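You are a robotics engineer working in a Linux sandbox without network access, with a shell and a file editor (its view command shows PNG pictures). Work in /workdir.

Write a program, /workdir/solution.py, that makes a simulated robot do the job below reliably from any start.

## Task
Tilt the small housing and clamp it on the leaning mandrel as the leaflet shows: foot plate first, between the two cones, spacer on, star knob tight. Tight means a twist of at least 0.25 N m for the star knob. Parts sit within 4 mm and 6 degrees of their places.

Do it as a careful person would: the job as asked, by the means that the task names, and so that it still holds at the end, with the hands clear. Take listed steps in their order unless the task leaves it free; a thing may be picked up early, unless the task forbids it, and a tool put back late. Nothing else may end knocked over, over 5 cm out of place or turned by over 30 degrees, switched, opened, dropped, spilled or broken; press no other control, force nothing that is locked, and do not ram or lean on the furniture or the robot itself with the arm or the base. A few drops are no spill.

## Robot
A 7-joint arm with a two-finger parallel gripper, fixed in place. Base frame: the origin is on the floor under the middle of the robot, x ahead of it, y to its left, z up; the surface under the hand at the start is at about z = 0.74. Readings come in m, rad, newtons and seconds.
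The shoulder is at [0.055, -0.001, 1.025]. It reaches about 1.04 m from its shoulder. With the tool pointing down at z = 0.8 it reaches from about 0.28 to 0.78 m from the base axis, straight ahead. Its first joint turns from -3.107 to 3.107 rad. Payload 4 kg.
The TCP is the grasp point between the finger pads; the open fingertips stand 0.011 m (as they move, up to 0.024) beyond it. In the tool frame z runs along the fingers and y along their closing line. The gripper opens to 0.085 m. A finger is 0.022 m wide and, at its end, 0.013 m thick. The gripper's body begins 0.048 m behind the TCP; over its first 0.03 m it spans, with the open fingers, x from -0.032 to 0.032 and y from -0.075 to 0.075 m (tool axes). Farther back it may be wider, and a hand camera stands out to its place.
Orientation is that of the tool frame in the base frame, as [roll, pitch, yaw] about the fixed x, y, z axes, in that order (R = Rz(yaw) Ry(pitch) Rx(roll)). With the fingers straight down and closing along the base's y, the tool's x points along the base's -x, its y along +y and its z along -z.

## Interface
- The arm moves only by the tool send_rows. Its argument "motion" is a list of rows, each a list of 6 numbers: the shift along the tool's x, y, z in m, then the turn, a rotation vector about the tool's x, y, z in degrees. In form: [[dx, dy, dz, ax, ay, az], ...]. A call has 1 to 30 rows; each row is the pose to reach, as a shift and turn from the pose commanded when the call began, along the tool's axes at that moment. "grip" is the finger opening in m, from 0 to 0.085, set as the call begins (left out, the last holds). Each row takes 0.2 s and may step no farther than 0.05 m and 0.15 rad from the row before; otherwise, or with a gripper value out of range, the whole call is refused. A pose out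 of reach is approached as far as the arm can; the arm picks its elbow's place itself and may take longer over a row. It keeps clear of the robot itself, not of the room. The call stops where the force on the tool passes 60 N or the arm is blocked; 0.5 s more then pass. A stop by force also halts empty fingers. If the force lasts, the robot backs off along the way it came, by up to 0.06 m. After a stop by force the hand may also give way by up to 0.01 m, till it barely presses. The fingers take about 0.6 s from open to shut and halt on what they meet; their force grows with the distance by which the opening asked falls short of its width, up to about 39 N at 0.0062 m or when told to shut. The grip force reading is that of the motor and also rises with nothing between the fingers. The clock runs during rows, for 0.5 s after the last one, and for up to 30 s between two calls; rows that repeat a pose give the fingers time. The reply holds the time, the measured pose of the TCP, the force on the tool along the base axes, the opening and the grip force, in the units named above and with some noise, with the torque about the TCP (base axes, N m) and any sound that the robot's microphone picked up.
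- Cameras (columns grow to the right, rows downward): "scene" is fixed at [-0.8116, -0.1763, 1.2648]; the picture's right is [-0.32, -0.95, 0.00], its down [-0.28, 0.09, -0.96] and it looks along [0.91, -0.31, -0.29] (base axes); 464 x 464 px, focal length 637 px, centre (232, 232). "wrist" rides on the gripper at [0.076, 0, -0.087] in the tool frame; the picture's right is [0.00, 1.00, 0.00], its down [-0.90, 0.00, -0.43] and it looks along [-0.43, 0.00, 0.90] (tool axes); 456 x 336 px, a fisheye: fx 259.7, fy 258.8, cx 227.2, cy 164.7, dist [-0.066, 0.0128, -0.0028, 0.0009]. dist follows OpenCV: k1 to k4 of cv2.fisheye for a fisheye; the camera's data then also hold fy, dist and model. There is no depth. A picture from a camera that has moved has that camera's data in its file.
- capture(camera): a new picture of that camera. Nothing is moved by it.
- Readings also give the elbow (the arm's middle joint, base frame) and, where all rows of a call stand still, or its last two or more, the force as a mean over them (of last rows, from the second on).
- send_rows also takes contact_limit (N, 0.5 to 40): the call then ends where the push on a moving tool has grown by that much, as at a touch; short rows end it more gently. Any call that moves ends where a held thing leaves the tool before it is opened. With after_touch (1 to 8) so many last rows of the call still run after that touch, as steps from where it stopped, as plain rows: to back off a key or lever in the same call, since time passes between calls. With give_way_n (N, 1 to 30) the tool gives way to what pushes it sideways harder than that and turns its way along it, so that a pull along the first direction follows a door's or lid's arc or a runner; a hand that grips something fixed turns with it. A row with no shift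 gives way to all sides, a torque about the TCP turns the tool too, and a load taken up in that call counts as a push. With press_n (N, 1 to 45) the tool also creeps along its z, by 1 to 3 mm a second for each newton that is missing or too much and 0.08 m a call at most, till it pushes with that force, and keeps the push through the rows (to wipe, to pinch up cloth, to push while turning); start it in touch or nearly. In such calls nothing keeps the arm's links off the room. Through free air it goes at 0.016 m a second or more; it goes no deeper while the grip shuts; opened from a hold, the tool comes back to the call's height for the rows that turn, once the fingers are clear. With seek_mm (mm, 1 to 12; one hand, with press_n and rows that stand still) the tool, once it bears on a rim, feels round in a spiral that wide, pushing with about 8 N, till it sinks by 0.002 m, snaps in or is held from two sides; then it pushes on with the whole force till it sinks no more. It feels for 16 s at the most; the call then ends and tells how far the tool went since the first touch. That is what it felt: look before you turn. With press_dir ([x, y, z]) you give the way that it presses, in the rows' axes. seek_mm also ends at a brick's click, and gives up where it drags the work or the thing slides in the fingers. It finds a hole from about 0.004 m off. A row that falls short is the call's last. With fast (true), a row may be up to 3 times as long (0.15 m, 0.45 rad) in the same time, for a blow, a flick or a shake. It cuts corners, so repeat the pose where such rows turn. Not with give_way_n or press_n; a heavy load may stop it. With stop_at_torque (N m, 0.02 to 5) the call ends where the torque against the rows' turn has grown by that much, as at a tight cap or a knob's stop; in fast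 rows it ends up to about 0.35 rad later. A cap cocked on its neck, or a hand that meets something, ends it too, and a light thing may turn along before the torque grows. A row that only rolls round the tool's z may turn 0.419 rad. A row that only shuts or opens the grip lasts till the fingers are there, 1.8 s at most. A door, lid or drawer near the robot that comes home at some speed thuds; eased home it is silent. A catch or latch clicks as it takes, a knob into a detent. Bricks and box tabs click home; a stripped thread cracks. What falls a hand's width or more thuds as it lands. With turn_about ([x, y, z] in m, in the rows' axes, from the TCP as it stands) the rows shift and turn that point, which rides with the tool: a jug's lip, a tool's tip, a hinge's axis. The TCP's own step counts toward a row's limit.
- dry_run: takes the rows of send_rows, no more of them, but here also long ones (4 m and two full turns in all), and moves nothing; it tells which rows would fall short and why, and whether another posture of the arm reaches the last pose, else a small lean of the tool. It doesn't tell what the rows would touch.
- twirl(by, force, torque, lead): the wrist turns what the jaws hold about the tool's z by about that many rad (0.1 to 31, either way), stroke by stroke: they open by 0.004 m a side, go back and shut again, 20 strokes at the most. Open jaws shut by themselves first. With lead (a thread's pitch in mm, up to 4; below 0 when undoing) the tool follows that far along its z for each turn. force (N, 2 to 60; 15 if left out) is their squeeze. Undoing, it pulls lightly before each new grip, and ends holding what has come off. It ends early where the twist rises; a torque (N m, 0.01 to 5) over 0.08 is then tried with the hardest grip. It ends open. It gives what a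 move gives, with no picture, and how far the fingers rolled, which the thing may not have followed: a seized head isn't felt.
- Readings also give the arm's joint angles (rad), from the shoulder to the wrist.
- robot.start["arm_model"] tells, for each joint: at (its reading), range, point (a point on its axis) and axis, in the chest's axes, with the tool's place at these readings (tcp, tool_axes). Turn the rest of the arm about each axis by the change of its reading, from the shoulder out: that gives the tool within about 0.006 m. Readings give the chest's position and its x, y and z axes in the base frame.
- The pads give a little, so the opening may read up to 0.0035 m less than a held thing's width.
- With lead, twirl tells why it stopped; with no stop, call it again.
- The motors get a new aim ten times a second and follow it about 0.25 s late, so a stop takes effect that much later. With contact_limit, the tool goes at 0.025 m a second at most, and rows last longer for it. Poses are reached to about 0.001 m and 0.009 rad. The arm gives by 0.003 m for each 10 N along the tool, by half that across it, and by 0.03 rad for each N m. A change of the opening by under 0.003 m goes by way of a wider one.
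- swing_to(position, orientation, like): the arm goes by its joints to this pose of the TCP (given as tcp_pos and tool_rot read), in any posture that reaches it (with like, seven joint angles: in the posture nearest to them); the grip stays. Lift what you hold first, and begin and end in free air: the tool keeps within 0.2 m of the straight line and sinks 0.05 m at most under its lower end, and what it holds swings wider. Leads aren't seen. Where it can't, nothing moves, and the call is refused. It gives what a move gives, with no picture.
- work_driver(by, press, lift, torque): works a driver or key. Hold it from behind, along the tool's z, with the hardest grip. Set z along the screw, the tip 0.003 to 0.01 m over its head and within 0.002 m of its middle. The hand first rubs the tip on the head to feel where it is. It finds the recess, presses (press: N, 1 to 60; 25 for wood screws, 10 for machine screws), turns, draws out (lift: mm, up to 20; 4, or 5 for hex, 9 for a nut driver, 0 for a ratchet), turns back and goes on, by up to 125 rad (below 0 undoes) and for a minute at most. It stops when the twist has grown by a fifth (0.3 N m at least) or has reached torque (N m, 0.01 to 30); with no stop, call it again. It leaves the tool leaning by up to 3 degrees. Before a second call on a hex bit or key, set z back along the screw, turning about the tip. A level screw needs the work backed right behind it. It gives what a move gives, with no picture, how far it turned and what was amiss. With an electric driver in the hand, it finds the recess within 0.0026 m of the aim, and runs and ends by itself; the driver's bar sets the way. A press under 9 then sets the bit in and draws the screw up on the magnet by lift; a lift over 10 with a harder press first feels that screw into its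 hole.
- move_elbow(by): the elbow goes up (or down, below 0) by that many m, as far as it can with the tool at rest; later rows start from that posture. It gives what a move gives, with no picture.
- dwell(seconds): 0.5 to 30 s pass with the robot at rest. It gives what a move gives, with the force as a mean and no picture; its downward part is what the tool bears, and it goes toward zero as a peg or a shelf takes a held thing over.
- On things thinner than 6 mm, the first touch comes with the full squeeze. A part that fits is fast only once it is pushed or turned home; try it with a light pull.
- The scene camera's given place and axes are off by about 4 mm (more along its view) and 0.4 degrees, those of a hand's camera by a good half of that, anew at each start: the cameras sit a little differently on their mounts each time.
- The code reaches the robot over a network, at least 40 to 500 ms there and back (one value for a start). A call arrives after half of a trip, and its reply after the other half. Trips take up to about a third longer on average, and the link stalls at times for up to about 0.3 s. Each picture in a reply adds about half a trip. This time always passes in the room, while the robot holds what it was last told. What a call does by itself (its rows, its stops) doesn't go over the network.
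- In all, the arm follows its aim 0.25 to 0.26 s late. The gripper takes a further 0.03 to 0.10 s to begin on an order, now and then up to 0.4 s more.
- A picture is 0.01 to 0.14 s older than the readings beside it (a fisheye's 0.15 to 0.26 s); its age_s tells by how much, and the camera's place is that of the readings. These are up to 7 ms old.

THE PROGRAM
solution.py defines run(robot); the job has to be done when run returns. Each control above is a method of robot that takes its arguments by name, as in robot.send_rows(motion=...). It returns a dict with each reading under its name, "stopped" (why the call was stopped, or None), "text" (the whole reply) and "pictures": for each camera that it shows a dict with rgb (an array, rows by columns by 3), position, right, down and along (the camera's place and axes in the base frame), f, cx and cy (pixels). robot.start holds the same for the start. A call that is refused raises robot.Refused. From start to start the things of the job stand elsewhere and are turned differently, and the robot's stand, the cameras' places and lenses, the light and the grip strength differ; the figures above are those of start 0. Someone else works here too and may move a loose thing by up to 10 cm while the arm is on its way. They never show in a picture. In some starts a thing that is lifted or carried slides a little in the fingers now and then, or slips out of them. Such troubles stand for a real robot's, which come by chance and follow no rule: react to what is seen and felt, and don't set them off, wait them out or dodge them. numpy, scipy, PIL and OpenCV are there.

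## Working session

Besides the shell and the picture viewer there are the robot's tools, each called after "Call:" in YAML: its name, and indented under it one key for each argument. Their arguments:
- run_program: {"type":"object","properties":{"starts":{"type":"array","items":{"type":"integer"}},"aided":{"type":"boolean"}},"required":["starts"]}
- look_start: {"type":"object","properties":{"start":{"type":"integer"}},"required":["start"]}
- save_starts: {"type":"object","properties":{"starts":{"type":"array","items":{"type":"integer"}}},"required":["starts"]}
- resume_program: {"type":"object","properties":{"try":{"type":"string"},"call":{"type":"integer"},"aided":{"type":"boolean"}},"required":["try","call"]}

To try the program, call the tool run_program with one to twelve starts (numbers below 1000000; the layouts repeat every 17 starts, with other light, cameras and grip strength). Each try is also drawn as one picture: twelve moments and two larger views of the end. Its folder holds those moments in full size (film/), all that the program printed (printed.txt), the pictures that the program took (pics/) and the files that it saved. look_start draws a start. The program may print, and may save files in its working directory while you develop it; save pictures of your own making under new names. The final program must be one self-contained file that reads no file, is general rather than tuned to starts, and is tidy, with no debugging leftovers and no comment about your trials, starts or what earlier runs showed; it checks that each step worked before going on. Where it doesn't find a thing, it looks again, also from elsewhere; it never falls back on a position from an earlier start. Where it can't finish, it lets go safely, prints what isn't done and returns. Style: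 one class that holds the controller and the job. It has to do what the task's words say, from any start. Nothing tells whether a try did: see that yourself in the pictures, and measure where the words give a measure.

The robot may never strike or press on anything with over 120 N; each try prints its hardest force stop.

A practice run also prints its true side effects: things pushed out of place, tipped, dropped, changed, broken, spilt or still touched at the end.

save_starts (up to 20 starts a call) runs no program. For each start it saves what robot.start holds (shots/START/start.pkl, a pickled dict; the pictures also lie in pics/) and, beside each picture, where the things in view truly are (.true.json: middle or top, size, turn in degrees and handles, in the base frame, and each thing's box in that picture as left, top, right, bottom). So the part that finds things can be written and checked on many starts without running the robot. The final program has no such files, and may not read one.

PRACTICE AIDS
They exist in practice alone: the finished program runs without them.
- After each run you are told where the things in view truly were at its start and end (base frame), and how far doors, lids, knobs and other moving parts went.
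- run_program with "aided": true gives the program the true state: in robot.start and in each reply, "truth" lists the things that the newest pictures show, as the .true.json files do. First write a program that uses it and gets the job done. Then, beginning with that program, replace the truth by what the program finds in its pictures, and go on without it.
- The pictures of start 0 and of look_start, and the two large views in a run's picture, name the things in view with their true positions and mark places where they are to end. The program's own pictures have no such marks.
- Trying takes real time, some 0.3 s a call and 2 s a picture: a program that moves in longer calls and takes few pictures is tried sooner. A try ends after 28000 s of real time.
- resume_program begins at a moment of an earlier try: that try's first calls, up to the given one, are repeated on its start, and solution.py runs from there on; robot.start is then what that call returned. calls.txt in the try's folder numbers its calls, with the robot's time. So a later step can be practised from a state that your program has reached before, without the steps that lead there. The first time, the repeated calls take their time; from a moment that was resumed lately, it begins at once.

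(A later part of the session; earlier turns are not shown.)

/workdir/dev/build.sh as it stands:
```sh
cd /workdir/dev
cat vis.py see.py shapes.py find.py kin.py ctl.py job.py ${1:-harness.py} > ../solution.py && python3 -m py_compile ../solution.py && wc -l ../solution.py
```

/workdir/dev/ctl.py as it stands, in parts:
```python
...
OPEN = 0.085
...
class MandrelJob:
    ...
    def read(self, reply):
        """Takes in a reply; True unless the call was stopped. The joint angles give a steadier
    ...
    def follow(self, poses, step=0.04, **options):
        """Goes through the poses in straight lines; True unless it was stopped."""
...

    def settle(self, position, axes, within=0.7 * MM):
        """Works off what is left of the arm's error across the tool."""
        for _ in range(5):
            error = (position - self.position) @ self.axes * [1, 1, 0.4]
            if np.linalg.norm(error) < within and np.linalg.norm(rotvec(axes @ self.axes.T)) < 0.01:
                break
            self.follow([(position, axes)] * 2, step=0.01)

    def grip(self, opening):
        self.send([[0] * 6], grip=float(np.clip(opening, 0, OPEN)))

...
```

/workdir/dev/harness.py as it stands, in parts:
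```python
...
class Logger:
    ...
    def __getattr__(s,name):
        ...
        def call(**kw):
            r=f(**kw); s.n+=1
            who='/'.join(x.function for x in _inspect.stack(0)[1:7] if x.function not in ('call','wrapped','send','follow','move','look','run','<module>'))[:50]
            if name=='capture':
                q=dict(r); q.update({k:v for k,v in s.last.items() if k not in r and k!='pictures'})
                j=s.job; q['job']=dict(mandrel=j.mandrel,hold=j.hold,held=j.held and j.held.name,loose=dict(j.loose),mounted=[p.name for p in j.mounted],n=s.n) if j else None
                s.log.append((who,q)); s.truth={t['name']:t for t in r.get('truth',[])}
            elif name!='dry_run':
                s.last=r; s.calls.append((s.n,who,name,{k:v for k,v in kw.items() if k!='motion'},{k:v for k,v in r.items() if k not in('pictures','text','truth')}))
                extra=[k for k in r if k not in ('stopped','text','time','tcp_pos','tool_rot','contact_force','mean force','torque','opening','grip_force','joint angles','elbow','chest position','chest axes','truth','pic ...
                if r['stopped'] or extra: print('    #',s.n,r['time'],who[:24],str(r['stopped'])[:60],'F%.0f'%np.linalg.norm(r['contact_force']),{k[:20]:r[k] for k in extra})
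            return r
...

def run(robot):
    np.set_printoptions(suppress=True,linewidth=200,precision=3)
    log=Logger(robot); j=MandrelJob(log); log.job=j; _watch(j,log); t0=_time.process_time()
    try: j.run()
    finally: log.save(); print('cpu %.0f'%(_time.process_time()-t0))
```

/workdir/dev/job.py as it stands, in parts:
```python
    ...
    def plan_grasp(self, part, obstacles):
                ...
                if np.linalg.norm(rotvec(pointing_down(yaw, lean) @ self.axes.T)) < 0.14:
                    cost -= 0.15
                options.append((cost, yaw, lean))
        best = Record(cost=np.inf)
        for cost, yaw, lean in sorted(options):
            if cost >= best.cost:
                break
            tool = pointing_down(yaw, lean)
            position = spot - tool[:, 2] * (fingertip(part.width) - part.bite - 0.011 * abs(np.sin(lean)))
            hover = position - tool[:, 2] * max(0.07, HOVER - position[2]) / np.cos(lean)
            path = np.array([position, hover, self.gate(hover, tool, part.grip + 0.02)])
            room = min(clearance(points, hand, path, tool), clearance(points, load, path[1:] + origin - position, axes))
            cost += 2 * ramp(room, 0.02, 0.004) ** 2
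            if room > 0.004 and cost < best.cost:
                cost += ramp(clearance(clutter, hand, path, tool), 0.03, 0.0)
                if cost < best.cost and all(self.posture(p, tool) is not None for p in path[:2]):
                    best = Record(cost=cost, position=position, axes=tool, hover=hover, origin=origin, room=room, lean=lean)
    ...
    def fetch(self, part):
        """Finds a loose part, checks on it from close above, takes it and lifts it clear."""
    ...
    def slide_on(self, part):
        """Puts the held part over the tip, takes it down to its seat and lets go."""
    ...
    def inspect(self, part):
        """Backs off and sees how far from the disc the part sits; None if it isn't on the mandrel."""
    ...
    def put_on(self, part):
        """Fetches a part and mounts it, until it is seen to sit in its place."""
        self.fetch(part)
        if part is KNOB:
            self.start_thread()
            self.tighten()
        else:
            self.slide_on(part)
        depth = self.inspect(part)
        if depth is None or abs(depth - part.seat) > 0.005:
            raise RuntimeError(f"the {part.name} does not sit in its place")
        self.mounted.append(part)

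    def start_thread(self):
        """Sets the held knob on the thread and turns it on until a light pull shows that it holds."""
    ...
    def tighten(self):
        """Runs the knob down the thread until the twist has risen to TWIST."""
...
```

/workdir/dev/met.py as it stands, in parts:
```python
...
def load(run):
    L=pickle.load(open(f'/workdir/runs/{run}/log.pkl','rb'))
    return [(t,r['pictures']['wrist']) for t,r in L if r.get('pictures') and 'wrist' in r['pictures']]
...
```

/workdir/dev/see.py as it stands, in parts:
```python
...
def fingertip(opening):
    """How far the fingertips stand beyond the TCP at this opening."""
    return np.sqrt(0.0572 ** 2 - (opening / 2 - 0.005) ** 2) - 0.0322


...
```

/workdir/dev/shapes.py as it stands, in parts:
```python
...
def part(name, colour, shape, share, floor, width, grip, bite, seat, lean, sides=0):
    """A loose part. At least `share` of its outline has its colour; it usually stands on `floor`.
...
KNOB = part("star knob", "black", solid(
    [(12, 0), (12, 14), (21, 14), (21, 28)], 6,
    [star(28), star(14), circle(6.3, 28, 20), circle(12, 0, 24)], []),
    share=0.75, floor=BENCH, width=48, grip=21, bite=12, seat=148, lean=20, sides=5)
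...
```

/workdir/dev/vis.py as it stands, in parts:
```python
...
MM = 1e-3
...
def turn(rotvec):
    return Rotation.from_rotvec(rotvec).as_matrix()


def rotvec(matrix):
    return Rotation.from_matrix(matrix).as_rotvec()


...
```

View /workdir/runs/013_start2/film.png

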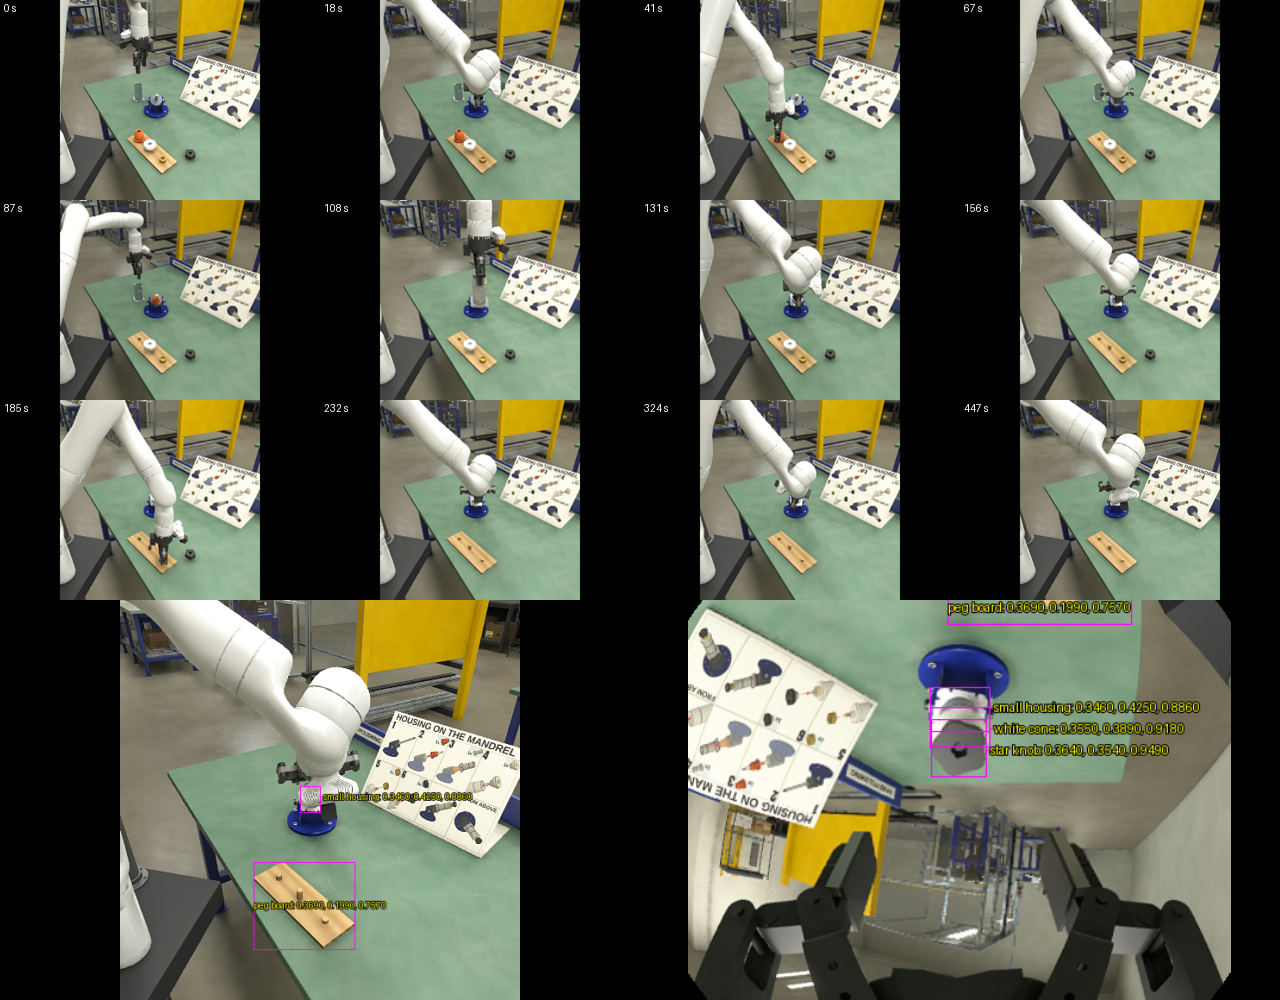

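View /workdir/runs/013_start12/film.png

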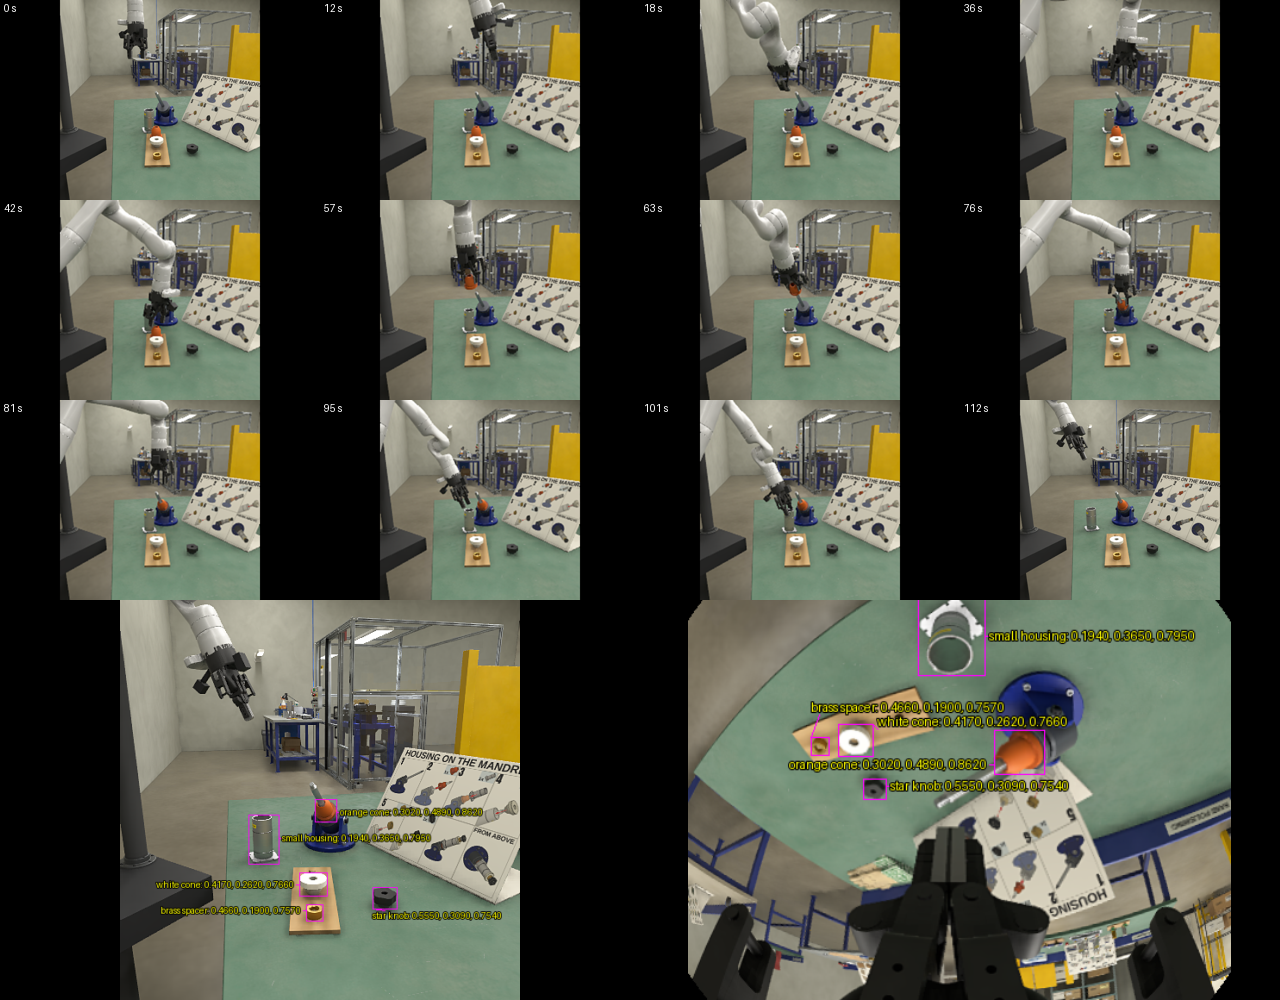

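```bash
cd /workdir; head -14 runs/013_start2/printed.txt; cat > dev/calls.py <<'E'
import pickle,sys,numpy as np
np.set_printoptions(suppress=True,linewidth=200,precision=3)
C=pickle.load(open(f'/workdir/runs/{sys.argv[1]}/calls.pkl','rb')); a,b=int(sys.argv[2]),int(sys.argv[3])
for n,who,name,kw,r in C:
    if a<=n<=b: print(n,r['time'],who[:22],name[:5],{k:(round(v,3) if isinstance(v,float) else v) for k,v in kw.items() if not isinstance(v,list)},r['tcp_pos'],np.array(r['tool_rot']).round(2),r.get('mean force',r['contact_force']),r['torque'],r['opening'],r['grip_force'],(r['stopped'] or '')[:40],r.get('heard',''))
E
python3 dev/calls.py 013_start12 46 60;  python3 dev/calls.py 013_start2 141 170
```

```text
15 t26 mandrel [332.  474.7 843.9] [285.    40.01] mount [-0.2 -0.5 -0.7 -0.9 -0.3  0.8] ['orange cone', 'star knob', 'housing', 'white cone', 'spacer']
15 t26  plan orange cone [301.  249.6 749. ] room 18 lean -0 cost 0.04
19 t36  plan orange cone [300.8 249.6 748.9] room 18 lean -0 cost -0.09
29 t49  take True 0.0424 22.5 [ 0.9  0.2 40.4]
33 t58  hold [ 1.5  0.2 40.4] moved [0.3 0.1 0. ] [ 0.1  0.7 -0. ] err [-0.2 -1.1  0.4]
40 t67  push 137.0 True 137.7 F [ 0.6  0.5 -0.4] q [ 0.4 -1.2  2.4]
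41 t70  push 92.0 True 91.1 F [ 1.5 -0.4 -0.7] q [ 0.3 -1.3  2.4]
43 t76  push -1.0 True 0.2 F [3.4 1.3 4. ] q [ 0.6 -0.4  1.2]
47 t82 SEAT orange cone 2.6 true [-0.  -0.5  1.2] tilt 50
47 t82  plan housing [180.2 615.4 739.9] room 80 lean -0 cost 0.04
51 t88  plan housing [181.2 614.1 738.8] room 78 lean -0 cost -0.11
62 t101  take True 0.05 22.9 [  1.5   0.2 108.1]
66 t111  hold [  1.    0.3 107.4] moved [ 0.1  0.1 -0.7] [-0.  -0.3  0.3] err [-0.4 -0.1 -1.2]
70 t118  push 137.0 True 136.2 F [-1.4  0.8 -2. ] q [ 0.9 -1.2  0.9]
47 94.8 fetch/put_on send_ {} [0.2645, 0.3916, 0.8838] [-3.14  0.44 -2.83] [0.2, 0.1, -0.2] [-0.04, 0.01, 0.01] 0.0665 0.1  
48 97.2 fetch/put_on send_ {'contact_limit': 5} [0.2831, 0.3959, 0.8471] [-3.14  0.44 -2.83] [-0.7, 0.2, 0.5] [-0.01, -0.03, -0.01] 0.0665 0.1  
49 98.5 pause/take/fetch/put_o send_ {} [0.2831, 0.3961, 0.8472] [-3.14  0.44 -2.83] [0.08, -0.08, 0.07] [-0.03, 0.01, 0.0] 0.0665 0.1  
51 99.8 settle/take/fetch send_ {} [0.2813, 0.3967, 0.8456] [ 3.14  0.44 -2.83] [0.7, -0.2, 0.3] [-0.01, -0.02, 0.0] 0.0665 0.0  
52 100.8 settle/take/fetch send_ {} [0.2824, 0.3968, 0.8451] [ 3.14  0.44 -2.84] [-0.7, -0.8, -0.4] [0.01, 0.03, 0.0] 0.0665 0.0  
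53 101.8 settle/take/fetch send_ {} [0.2809, 0.3952, 0.8437] [ 3.14  0.44 -2.84] [-1.0, 0.1, 0.7] [0.0, -0.01, 0.05] 0.0665 0.2  
54 102.9 settle/take/fetch send_ {} [0.2836, 0.3973, 0.8463] [ 3.14  0.44 -2.84] [-0.7, 0.1, -0.7] [-0.02, 0.03, -0.02] 0.0665 0.1  
55 104.0 settle/take/fetch send_ {} [0.2801, 0.3962, 0.8448] [ 3.14  0.44 -2.84] [-0.1, -0.5, -0.2] [0.0, -0.02, -0.02] 0.0665 0.1  
56 105.5 grip/take/fetch/put_on send_ {'grip': 0.0} [0.2801, 0.3963, 0.845] [ 3.14  0.44 -2.84] [-0.05, 0.11, 0.1] [0.06, 0.04, 0.01] 0.0496 44.3  
57 106.3 take/fetch/put_on send_ {} [0.2815, 0.3961, 0.8492] [-3.14  0.43 -2.84] [0.8, 0.3, -1.9] [0.0, 0.01, 0.01] 0.0496 44.3  
58 108.0 take/fetch send_ {} [0.2502, 0.3848, 0.9171] [-3.14  0.44 -2.83] [-0.4, -0.6, -2.2] [0.03, -0.01, 0.01] 0.0496 44.2  
59 111.5 travel/slide_on/put_on send_ {} [0.16, 0.3598, 1.1146] [ 3.14  0.44 -2.83] [-0.1, 0.5, 0.3] [-0.03, -0.04, -0.01] 0.0002 35.6 stopped in row 11: the held thing left t thud
141 234.6 line_up/start_thread/p send_ {} [0.3711, 0.3293, 0.9675] [ 3.13 -0.88  1.84] [-0.2, 1.0, -0.3] [0.01, -0.01, 0.01] 0.048 22.5  
142 235.5 settle/line_up/start_t send_ {} [0.372, 0.3265, 0.9709] [-3.13 -0.89  1.83] [-0.6, 0.3, -1.0] [0.01, -0.01, -0.02] 0.048 22.1  
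143 237.2 start_thread/put_on send_ {'contact_limit': 3} [0.3706, 0.3344, 0.9662] [-3.13 -0.89  1.83] [0.8, 2.0, -2.6] [-0.01, 0.08, 0.04] 0.048 22.0 stopped in row 5: the force on the tool  
144 238.3 pause/start_thread/put send_ {} [0.3701, 0.3326, 0.9671] [ 3.14 -0.89  1.84] [-1.01, 0.15, -0.92] [0.01, 0.04, 0.1] 0.048 22.3  
145 244.3 seek/start_thread/put_ send_ {'press_n': 8, 'seek_mm': 4} [0.3698, 0.3335, 0.9662] [ 3.12 -0.88  1.84] [-0.76, -5.73, 4.85] [-0.02, 0.02, 0.03] 0.048 22.5 stopped in row 3: it sank and bears agai 
146 245.4 pause/seek/start_threa send_ {} [0.3697, 0.3334, 0.9661] [ 3.12 -0.88  1.84] [0.43, -0.28, -0.4] [-0.01, 0.03, -0.02] 0.048 22.3  
147 252.0 start_thread/put_on send_ {'press_n': 5, 'stop_at_torque': 0.3} [0.3689, 0.3372, 0.9652] [ 2.43  0.52 -2.37] [-0.6, -5.3, 2.7] [-0.07, 0.02, 0.11] 0.048 22.5  
148 253.1 start_thread/put_on send_ {} [0.3689, 0.3372, 0.9652] [ 2.43  0.52 -2.37] [2.08, -1.88, 1.76] [-0.03, 0.04, 0.11] 0.048 22.5  
149 254.3 start_thread/put_on send_ {} [0.3689, 0.3372, 0.9652] [ 2.43  0.52 -2.37] [0.49, -1.08, 0.21] [0.0, 0.03, -0.01] 0.048 22.0  
150 255.4 start_thread/put_on send_ {} [0.3689, 0.3372, 0.9652] [ 2.43  0.52 -2.37] [0.3, -0.16, -0.58] [-0.02, 0.04, -0.02] 0.048 22.2  
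151 256.6 start_thread/put_on send_ {} [0.3689, 0.3372, 0.9652] [ 2.43  0.53 -2.37] [0.32, 2.17, -2.38] [-0.01, 0.01, -0.04] 0.048 22.3  
152 257.6 grip/let_go/start_thre send_ {'grip': 0.064} [0.3697, 0.3355, 0.9663] [ 2.43  0.53 -2.37] [0.0, 0.75, -0.84] [-0.01, 0.02, 0.01] 0.0639 0.0  
153 258.3 tighten/put_on send_ {} [0.3706, 0.3358, 0.9657] [ 2.42  0.53 -2.36] [-0.6, 0.2, -0.3] [0.0, -0.02, 0.03] 0.0639 0.0  
154 259.3 settle/tighten/put_on send_ {} [0.3715, 0.3359, 0.9644] [ 2.4   0.53 -2.37] [-0.2, 0.0, -0.2] [0.0, 0.01, 0.01] 0.0639 0.0  
155 260.2 settle/tighten/put_on send_ {} [0.3713, 0.3359, 0.9655] [ 2.41  0.52 -2.38] [-0.6, 0.4, -0.2] [0.0, 0.0, 0.01] 0.0639 0.0  
156 261.2 settle/tighten/put_on send_ {} [0.3698, 0.3362, 0.9637] [ 2.41  0.53 -2.37] [0.3, -0.4, -0.4] [-0.01, -0.02, 0.0] 0.0635 0.0  
157 262.1 settle/tighten/put_on send_ {} [0.3689, 0.3371, 0.9655] [ 2.41  0.53 -2.37] [0.1, 0.3, 0.6] [0.0, 0.03, -0.01] 0.0639 0.0  
158 263.1 settle/tighten/put_on send_ {} [0.3701, 0.3345, 0.9643] [ 2.41  0.52 -2.37] [0.9, 0.5, -0.2] [-0.02, -0.04, -0.03] 0.0639 0.0  
159 323.8 tighten/put_on/_run_co twirl {'by': 15, 'force': 20, 'torque': 0.5, 'lead': 1.75} [0.3694, 0.3363, 0.9639] [ 2.29 -0.26 -3.1 ] [-0.08, 0.03, -0.11] [0.01, 0.0, -0.02] 0.0713 0.1  
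160 324.6 tighten/put_on send_ {} [0.3678, 0.3386, 0.9628] [ 2.3  -0.26 -3.1 ] [-0.2, 0.6, 0.0] [-0.04, -0.01, 0.01] 0.0713 0.1  
161 325.6 settle/tighten/put_on send_ {} [0.3702, 0.3383, 0.962] [ 2.3  -0.26 -3.1 ] [0.0, -0.3, 0.0] [0.0, -0.02, -0.02] 0.0713 0.0  
162 326.5 settle/tighten/put_on send_ {} [0.3692, 0.3388, 0.9633] [ 2.29 -0.26 -3.1 ] [-0.6, 0.2, 0.7] [-0.01, 0.02, 0.03] 0.0713 0.1  
163 327.5 settle/tighten/put_on send_ {} [0.3713, 0.3392, 0.9612] [ 2.3  -0.26 -3.1 ] [0.1, -0.3, -0.3] [0.03, -0.04, -0.01] 0.0713 0.1  
164 328.4 settle/tighten/put_on send_ {} [0.3695, 0.3391, 0.9626] [ 2.29 -0.26 -3.1 ] [0.0, -0.8, 0.2] [-0.02, 0.02, -0.02] 0.0713 0.0  
165 329.4 settle/tighten/put_on send_ {} [0.3697, 0.3378, 0.9614] [ 2.3  -0.26 -3.1 ] [-0.5, -0.8, -0.6] [-0.03, 0.01, -0.01] 0.0713 0.0  
166 388.7 tighten/put_on/_run_co twirl {'by': 15, 'force': 20, 'torque': 0.5, 'lead': 1.75} [0.3686, 0.3406, 0.9605] [ 2.3  -0.27 -3.11] [0.03, 0.01, -0.15] [0.02, -0.03, -0.02] 0.0708 0.0  
167 389.4 tighten/put_on send_ {} [0.3676, 0.3403, 0.9602] [ 2.3  -0.27 -3.11] [-0.4, 0.0, 0.4] [0.0, -0.03, 0.0] 0.0708 0.0  
168 390.4 settle/tighten/put_on send_ {} [0.3695, 0.3407, 0.9595] [ 2.3  -0.27 -3.11] [-0.4, 0.1, 0.0] [0.01, 0.02, 0.06] 0.0708 0.1  
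169 442.7 tighten/put_on/_run_co twirl {'by': 15, 'force': 20, 'torque': 0.5, 'lead': 1.75} [0.367, 0.3404, 0.9605] [-2.97  0.86 -1.07] [-0.2, 0.16, 0.26] [-0.02, 0.02, -0.01] 0.0712 0.0 the twist at the wrist rose to the torqu 
170 444.1 inspect/put_on send_ {} [0.3797, 0.302, 0.9946] [-2.97  0.86 -1.07] [-0.1, 0.5, -0.2] [0.01, -0.01, -0.02] 0.0712 0.1  
```

```bash
cd /workdir/dev; python3 - <<'E'
s=open('ctl.py').read()
a=s.index('    def settle'); b=s.index('    def grip')
s=s[:a]+'''    def settle(self, position, axes, within=0.8 * MM):
        """Works off what is left of the arm's error across the tool."""
        for _ in range(4):
            error, twist = position - self.position, rotvec(axes @ self.axes.T)
            if np.linalg.norm(error @ self.axes * [1, 1, 0.4]) < within and np.linalg.norm(twist) < 0.012:
                break
            share = max(0.5, 1 - MM / np.linalg.norm(error))
            self.follow([(self.position + share * error, turn(0.7 * twist) @ self.axes)] * 2, step=0.01)

'''+s[b:]
open('ctl.py','w').write(s)
s=open('job.py').read()
s=s.replace("position = spot - tool[:, 2] * (fingertip(part.width) - part.bite - 0.011 * abs(np.sin(lean)))","bite = min(part.bite, part.grip - 0.003 - 0.011 * abs(np.sin(lean)))\n            position = spot - tool[:, 2] * (fingertip(part.width) - bite)")
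a=s.index('        self.fetch(part)\n        if part is KNOB'); b=s.index('        depth = self.inspect(part)')
s=s[:a]+'''        for _ in range(4):
            try:
                self.fetch(part)
                if part is KNOB:
                    self.start_thread()
                    self.tighten()
                else:
                    self.slide_on(part)
                break
            except InterruptedError as trouble:
                print(trouble)
                self.grip(OPEN)
'''+s[b:]
open('job.py','w').write(s)
s=open('harness.py').read()
s=s.replace("{k[:20]:r[k] for k in extra}","{k[:20]:r[k] for k in extra if not k.startswith('stopped in')}").replace("str(r['stopped'])[:60]","str(r['stopped'])[11:50]")
s=s.replace("def run(robot):","""class _Tee:
    def __init__(s): s.f=open('full.txt','w')
    def __call__(s,*a):
        t=' '.join(map(str,a)); s.f.write(t+'\\n'); s.f.flush()
        if any(w in t for w in ('Done','Stopped','slipped','left the','cpu')): _print(t[:200])
_print=print
def run(robot):
    global print
    print=_Tee()""")
open('harness.py','w').write(s)
E
sh build.sh
```

```text
1107 ../solution.py
```

Call:
run_program:
  starts: [0,1,3,4,5,6,7,8,9,10,11,12]
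  aided: true

```text
start 0: the program ran to its end; ended at 144 s after 76 calls; force stops 0; side effects: none; picture: runs/014_start0/film.png
truly, at the start (base frame, m): orange cone middle [0.168, -0.47, 0.776], turned 175.0 degrees; small housing middle [0.298, -0.504, 0.795], turned -84.0 degrees; white cone middle [0.087, -0.463, 0.766], turned 175.0 degrees; brass spacer middle [0.024, -0.474, 0.757], turned -38.0 degrees; star knob middle [0.111, -0.715, 0.754], turned 48.0 degrees; peg board middle [0.084, -0.463, 0.757], turned 175.0 degrees
truly, at the end (base frame, m): orange cone middle [0.382, -0.609, 0.862], turned -165.0 degrees; small housing middle [0.298, -0.504, 0.795], turned -84.0 degrees; white cone middle [0.087, -0.463, 0.766], turned 175.0 degrees; brass spacer middle [0.024, -0.474, 0.757], turned -38.0 degrees; star knob middle [0.111, -0.715, 0.754], turned 48.0 degrees
Stopped: the housing is out of the hand's reach. Not done: housing, white cone, spacer, star knob
cpu 11

start 1: the program ran to its end; ended at 145 s after 75 calls; force stops 0; side effects: none; picture: runs/014_start1/film.png
truly, at the start (base frame, m): orange cone middle [0.519, 0.293, 0.776], turned -68.0 degrees; small housing middle [0.337, 0.383, 0.795], turned -149.0 degrees; white cone middle [0.55, 0.216, 0.766], turned -68.0 degrees; brass spacer middle [0.582, 0.135, 0.757], turned -68.0 degrees; star knob middle [0.638, 0.386, 0.754], turned -64.0 degrees; peg board middle [0.551, 0.214, 0.757], turned -68.0 degrees
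truly, at the end (base frame, m): orange cone middle [0.373, 0.56, 0.862], turned -30.0 degrees; small housing middle [0.381, 0.531, 0.886], turned 104.0 degrees; white cone middle [0.55, 0.216, 0.766], turned -68.0 degrees; brass spacer middle [0.582, 0.135, 0.757], turned -68.0 degrees; star knob middle [0.638, 0.386, 0.754], turned -64.0 degrees; peg board middle [0.551, 0.214, 0.757], turned -68.0 degrees; leaflet middle [0.657, 0.662, 0.873], turned -57.0 degrees
Stopped: the housing does not sit in its place. Not done: housing, white cone, spacer, star knob
cpu 5

start 3: the program ran to its end; ended at 551 s after 175 calls; force stops 0; side effects: none; picture: runs/014_start3/film.png
truly, at the start (base frame, m): orange cone middle [0.551, 0.233, 0.776], turned -60.0 degrees; small housing middle [0.371, 0.354, 0.795], turned -41.0 degrees; white cone middle [0.592, 0.162, 0.766], turned -60.0 degrees; brass spacer middle [0.637, 0.086, 0.757], turned -60.0 degrees; star knob middle [0.751, 0.23, 0.754], turned 107.0 degrees
truly, at the end (base frame, m): small housing middle [0.452, 0.39, 0.886], turned -77.0 degrees; white cone middle [0.461, 0.353, 0.918], turned 25.0 degrees; star knob middle [0.47, 0.319, 0.949], turned 168.0 degrees; peg board middle [0.594, 0.159, 0.757], turned -60.0 degrees
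Done: the housing is clamped on the mandrel and the star knob is tight.
cpu 8

start 4: the program ran to its end; ended at 536 s after 230 calls; force stops 0; side effects: none; picture: runs/014_start4/film.png
truly, at the start (base frame, m): orange cone middle [0.409, 0.201, 0.776], turned -53.0 degrees; small housing middle [0.133, 0.533, 0.795], turned -15.0 degrees; white cone middle [0.458, 0.136, 0.766], turned -53.0 degrees; brass spacer middle [0.529, 0.079, 0.757], turned -106.0 degrees; star knob middle [0.579, 0.328, 0.754], turned 10.0 degrees
truly, at the end (base frame, m): small housing middle [0.345, 0.425, 0.886], turned -69.0 degrees; white cone middle [0.355, 0.389, 0.918], turned 27.0 degrees; star knob middle [0.364, 0.354, 0.949], turned 37.0 degrees; peg board middle [0.46, 0.133, 0.757], turned -53.0 degrees
    # 90 147.3 take/fetch/put_on row 4: the held thing left the tool; th F1 {}
the white cone slipped out of the fingers
    # 141 222.6 take/fetch/put_on row 4: the held thing left the tool; th F1 {}
the spacer slipped out of the fingers
Done: the housing is clamped on the mandrel and the star knob is tight.
cpu 9

start 5: the program ran to its end; ended at 460 s after 170 calls; force stops 0; side effects: none; picture: runs/014_start5/film.png
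truly, at the start (base frame, m): orange cone middle [0.436, 0.29, 0.776], turned -38.0 degrees; small housing middle [0.277, 0.461, 0.795], turned 74.0 degrees; white cone middle [0.5, 0.239, 0.766], turned -38.0 degrees; brass spacer middle [0.569, 0.185, 0.757], turned -38.0 degrees; star knob middle [0.668, 0.221, 0.754], turned -44.0 degrees
truly, at the end (base frame, m): small housing middle [0.451, 0.461, 0.886], turned 15.0 degrees; white cone middle [0.461, 0.424, 0.918], turned 30.0 degrees; star knob middle [0.47, 0.39, 0.949], turned 12.0 degrees; peg board middle [0.502, 0.237, 0.757], turned -38.0 degrees; leaflet middle [0.744, 0.561, 0.873], turned -53.0 degrees
Done: the housing is clamped on the mandrel and the star knob is tight.
cpu 7

start 6: the program ran to its end; ended at 212 s after 97 calls; force stops 0; side effects: none; picture: runs/014_start6/film.png
truly, at the start (base frame, m): orange cone middle [0.405, 0.296, 0.776], turned -32.0 degrees; small housing middle [0.198, 0.49, 0.795], turned 110.0 degrees; white cone middle [0.474, 0.253, 0.766], turned -32.0 degrees; brass spacer middle [0.549, 0.207, 0.757], turned -32.0 degrees; star knob middle [0.601, 0.366, 0.754], turned 12.0 degrees
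truly, at the end (base frame, m): orange cone middle [0.402, 0.313, 0.785], turned -31.0 degrees; small housing middle [0.198, 0.49, 0.795], turned 110.0 degrees; white cone middle [0.474, 0.253, 0.766], turned -31.0 degrees; brass spacer middle [0.549, 0.207, 0.757], turned -31.0 degrees; star knob middle [0.601, 0.366, 0.754], turned 12.0 degrees; peg board middle [0.477, 0.251, 0.757], turned -32.0 degrees
    # 31 59.3 travel/slide_on/put_on row 11: the held thing left the tool; t F1 {'heard': 'thud'}
the orange cone slipped out of the fingers
Stopped: the orange cone was not found. Not done: orange cone, housing, white cone, spacer, star knob
cpu 5

start 7: the program ran to its end; ended at 375 s after 180 calls; force stops 0; side effects: none; picture: runs/014_start7/film.png
truly, at the start (base frame, m): orange cone middle [0.327, 0.323, 0.776], turned -51.0 degrees; small housing middle [0.142, 0.618, 0.795], turned -15.0 degrees; white cone middle [0.379, 0.26, 0.766], turned -51.0 degrees; brass spacer middle [0.434, 0.192, 0.757], turned -51.0 degrees; star knob middle [0.487, 0.304, 0.754], turned -100.0 degrees; peg board middle [0.38, 0.257, 0.757], turned -51.0 degrees
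truly, at the end (base frame, m): orange cone middle [0.302, 0.56, 0.862], turned -27.0 degrees; small housing middle [0.31, 0.531, 0.886], turned -65.0 degrees; white cone middle [0.523, 0.418, 0.757], turned -173.0 degrees; brass spacer middle [0.434, 0.192, 0.757], turned -51.0 degrees; star knob middle [0.487, 0.304, 0.754], turned -100.0 degrees; peg board middle [0.38, 0.257, 0.757], turned -51.0 degrees
    # 63 122.1 take/fetch row 5: the held thing left the tool; th F0 {}
the housing slipped out of the fingers
    # 86 165.1 travel/slide_on/put_on row 12: the held thing left the tool; t F0 {'heard': 'thud'}
the housing slipped out of the fingers
    # 129 256.5 travel/slide_on/put_on row 25: the held thing left the tool; t F2 {'heard': 'thud'}
the white cone slipped out of the fingers
Stopped: the white cone was not found. Not done: white cone, spacer, star knob
cpu 11

start 8: the program ran to its end; ended at 530 s after 182 calls; force stops 0; side effects: none; picture: runs/014_start8/film.png
truly, at the start (base frame, m): orange cone middle [0.439, 0.299, 0.776], turned -60.0 degrees; small housing middle [0.17, 0.675, 0.795], turned 19.0 degrees; white cone middle [0.481, 0.228, 0.766], turned -60.0 degrees; brass spacer middle [0.527, 0.18, 0.757], turned 71.0 degrees; star knob middle [0.688, 0.316, 0.754], turned -76.0 degrees; peg board middle [0.482, 0.225, 0.757], turned -60.0 degrees
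truly, at the end (base frame, m): small housing middle [0.381, 0.46, 0.886], turned -76.0 degrees; white cone middle [0.391, 0.424, 0.918], turned 36.0 degrees; brass spacer middle [0.395, 0.405, 0.934], turned 79.0 degrees; star knob middle [0.4, 0.389, 0.949], turned -3.0 degrees; peg board middle [0.482, 0.223, 0.757], turned -59.0 degrees; leaflet middle [0.728, 0.566, 0.873], turned -51.0 degrees
Stopped: the star knob does not sit in its place. Not done: star knob
cpu 8

start 9: the program ran to its end; ended at 460 s after 172 calls; force stops 0; side effects: none; picture: runs/014_start9/film.png
truly, at the start (base frame, m): orange cone middle [0.475, 0.261, 0.776], turned -50.0 degrees; small housing middle [0.246, 0.398, 0.795], turned 12.0 degrees; white cone middle [0.527, 0.198, 0.766], turned -50.0 degrees; brass spacer middle [0.564, 0.147, 0.757], turned -21.0 degrees; star knob middle [0.585, 0.385, 0.754], turned -49.0 degrees
truly, at the end (base frame, m): small housing middle [0.381, 0.461, 0.886], turned -76.0 degrees; white cone middle [0.39, 0.424, 0.918], turned 56.0 degrees; star knob middle [0.4, 0.39, 0.949], turned -6.0 degrees; peg board middle [0.529, 0.196, 0.757], turned -50.0 degrees; leaflet middle [0.662, 0.544, 0.873], turned -41.0 degrees
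Done: the housing is clamped on the mandrel and the star knob is tight.
cpu 7

start 10: the program ran to its end; ended at 476 s after 180 calls; force stops 0; side effects: none; picture: runs/014_start10/film.png
truly, at the start (base frame, m): orange cone middle [0.424, -0.168, 0.776], turned -82.0 degrees; small housing middle [0.529, 0.397, 0.795], turned -150.0 degrees; white cone middle [0.436, -0.249, 0.766], turned -82.0 degrees; brass spacer middle [0.46, -0.315, 0.757], turned 16.0 degrees; star knob middle [0.669, -0.226, 0.754], turned 6.0 degrees; peg board middle [0.436, -0.252, 0.757], turned -82.0 degrees
truly, at the end (base frame, m): small housing middle [0.495, 0.106, 0.886], turned 149.0 degrees; white cone middle [0.476, 0.073, 0.919], turned -3.0 degrees; brass spacer middle [0.466, 0.057, 0.935], turned -177.0 degrees; star knob middle [0.458, 0.043, 0.949], turned 155.0 degrees; peg board middle [0.434, -0.252, 0.757], turned -81.0 degrees; leaflet middle [0.733, 0.08, 0.873], turned -98.0 degrees
Done: the housing is clamped on the mandrel and the star knob is tight.
cpu 8

start 11: the program ran to its end; ended at 448 s after 173 calls; force stops 0; side effects: none; picture: runs/014_start11/film.png
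truly, at the start (base frame, m): orange cone middle [0.559, -0.121, 0.776], turned -107.0 degrees; small housing middle [0.524, 0.11, 0.795], turned -130.0 degrees; white cone middle [0.535, -0.2, 0.766], turned -107.0 degrees; brass spacer middle [0.51, -0.284, 0.757], turned -107.0 degrees; star knob middle [0.705, -0.289, 0.754], turned -73.0 degrees; peg board middle [0.534, -0.203, 0.757], turned -107.0 degrees
truly, at the end (base frame, m): small housing middle [0.645, 0.056, 0.886], turned 154.0 degrees; white cone middle [0.626, 0.023, 0.918], turned -31.0 degrees; star knob middle [0.608, -0.007, 0.949], turned -27.0 degrees; peg board middle [0.534, -0.203, 0.757], turned -107.0 degrees; leaflet middle [0.915, -0.075, 0.873], turned -105.0 degrees
Done: the housing is clamped on the mandrel and the star knob is tight.
cpu 7

start 12: the program ran to its end; ended at 151 s after 76 calls; force stops 0; side effects: none; picture: runs/014_start12/film.png
truly, at the start (base frame, m): orange cone middle [0.37, 0.33, 0.776], turned -56.0 degrees; small housing middle [0.284, 0.397, 0.795], turned -42.0 degrees; white cone middle [0.417, 0.262, 0.766], turned -56.0 degrees; brass spacer middle [0.466, 0.19, 0.757], turned -56.0 degrees; star knob middle [0.555, 0.309, 0.754], turned -23.0 degrees; peg board middle [0.418, 0.26, 0.757], turned -56.0 degrees
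truly, at the end (base frame, m): orange cone middle [0.39, 0.314, 0.784], turned -55.0 degrees; small housing middle [0.284, 0.397, 0.795], turned -42.0 degrees; white cone middle [0.417, 0.262, 0.766], turned -56.0 degrees; brass spacer middle [0.466, 0.19, 0.757], turned -56.0 degrees; star knob middle [0.555, 0.309, 0.754], turned -23.0 degrees; peg board middle [0.418, 0.26, 0.757], turned -56.0 degrees
    # 27 49.5 take/fetch row 5: the held thing left the tool; th F1 {}
the orange cone slipped out of the fingers
Stopped: the orange cone was not found. Not done: orange cone, housing, white cone, spacer, star knob
cpu 5
```

```bash
cd /workdir; ls; ls dev runs; wc -l dev/*.py; cat dev/build.sh
```

```text
__pycache__
dev
pics
runs
shots
solution.py
start0
dev:
a.png
b.png
base.py
build.sh
c1.py
calls.py
ctl.py
dv.py
e1.py
find.py
harness.py
job.py
kin.py
lib.py
m3.py
m4.py
m5.py
m6.py
met.py
met2.py
mont.py
s0.png
s1.png
see.py
shapes.py
survey.py
t1.py
t2.py
t3.pkl
t3.py
t4.py
t5.py
t6.py
t7.py
t7b.py
t7c.py
t8.py
t9.py
vis.py
w0.png
w1.png
x0.py
x2.pkl

runs:
002_start1
003_start2
004_start2
005_start2
006_start2
007_start2
008_start2
009_start2
011_start0
011_start10
011_start11
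011_start12
011_start4
011_start6
012_start2
013_start12
013_start2
014_start0
014_start1
014_start10
014_start11
014_start12
014_start3
014_start4
014_start5
014_start6
014_start7
014_start8
014_start9
   25 dev/base.py
   30 dev/c1.py
    5 dev/calls.py
  189 dev/ctl.py
   30 dev/dv.py
   18 dev/e1.py
   92 dev/find.py
   59 dev/harness.py
  348 dev/job.py
   37 dev/kin.py
   30 dev/lib.py
   27 dev/m3.py
   25 dev/m4.py
   12 dev/m5.py
   18 dev/m6.py
   25 dev/met.py
   37 dev/met2.py
   10 dev/mont.py
  125 dev/see.py
   78 dev/shapes.py
   31 dev/survey.py
    7 dev/t1.py
   12 dev/t2.py
   29 dev/t3.py
   12 dev/t4.py
   11 dev/t5.py
   21 dev/t6.py
   24 dev/t7.py
   25 dev/t7b.py
   26 dev/t7c.py
    8 dev/t8.py
   13 dev/t9.py
  179 dev/vis.py
   68 dev/x0.py
 1686 total
cd /workdir/dev
cat vis.py see.py shapes.py find.py kin.py ctl.py job.py ${1:-harness.py} > ../solution.py && python3 -m py_compile ../solution.py && wc -l ../solution.py
```

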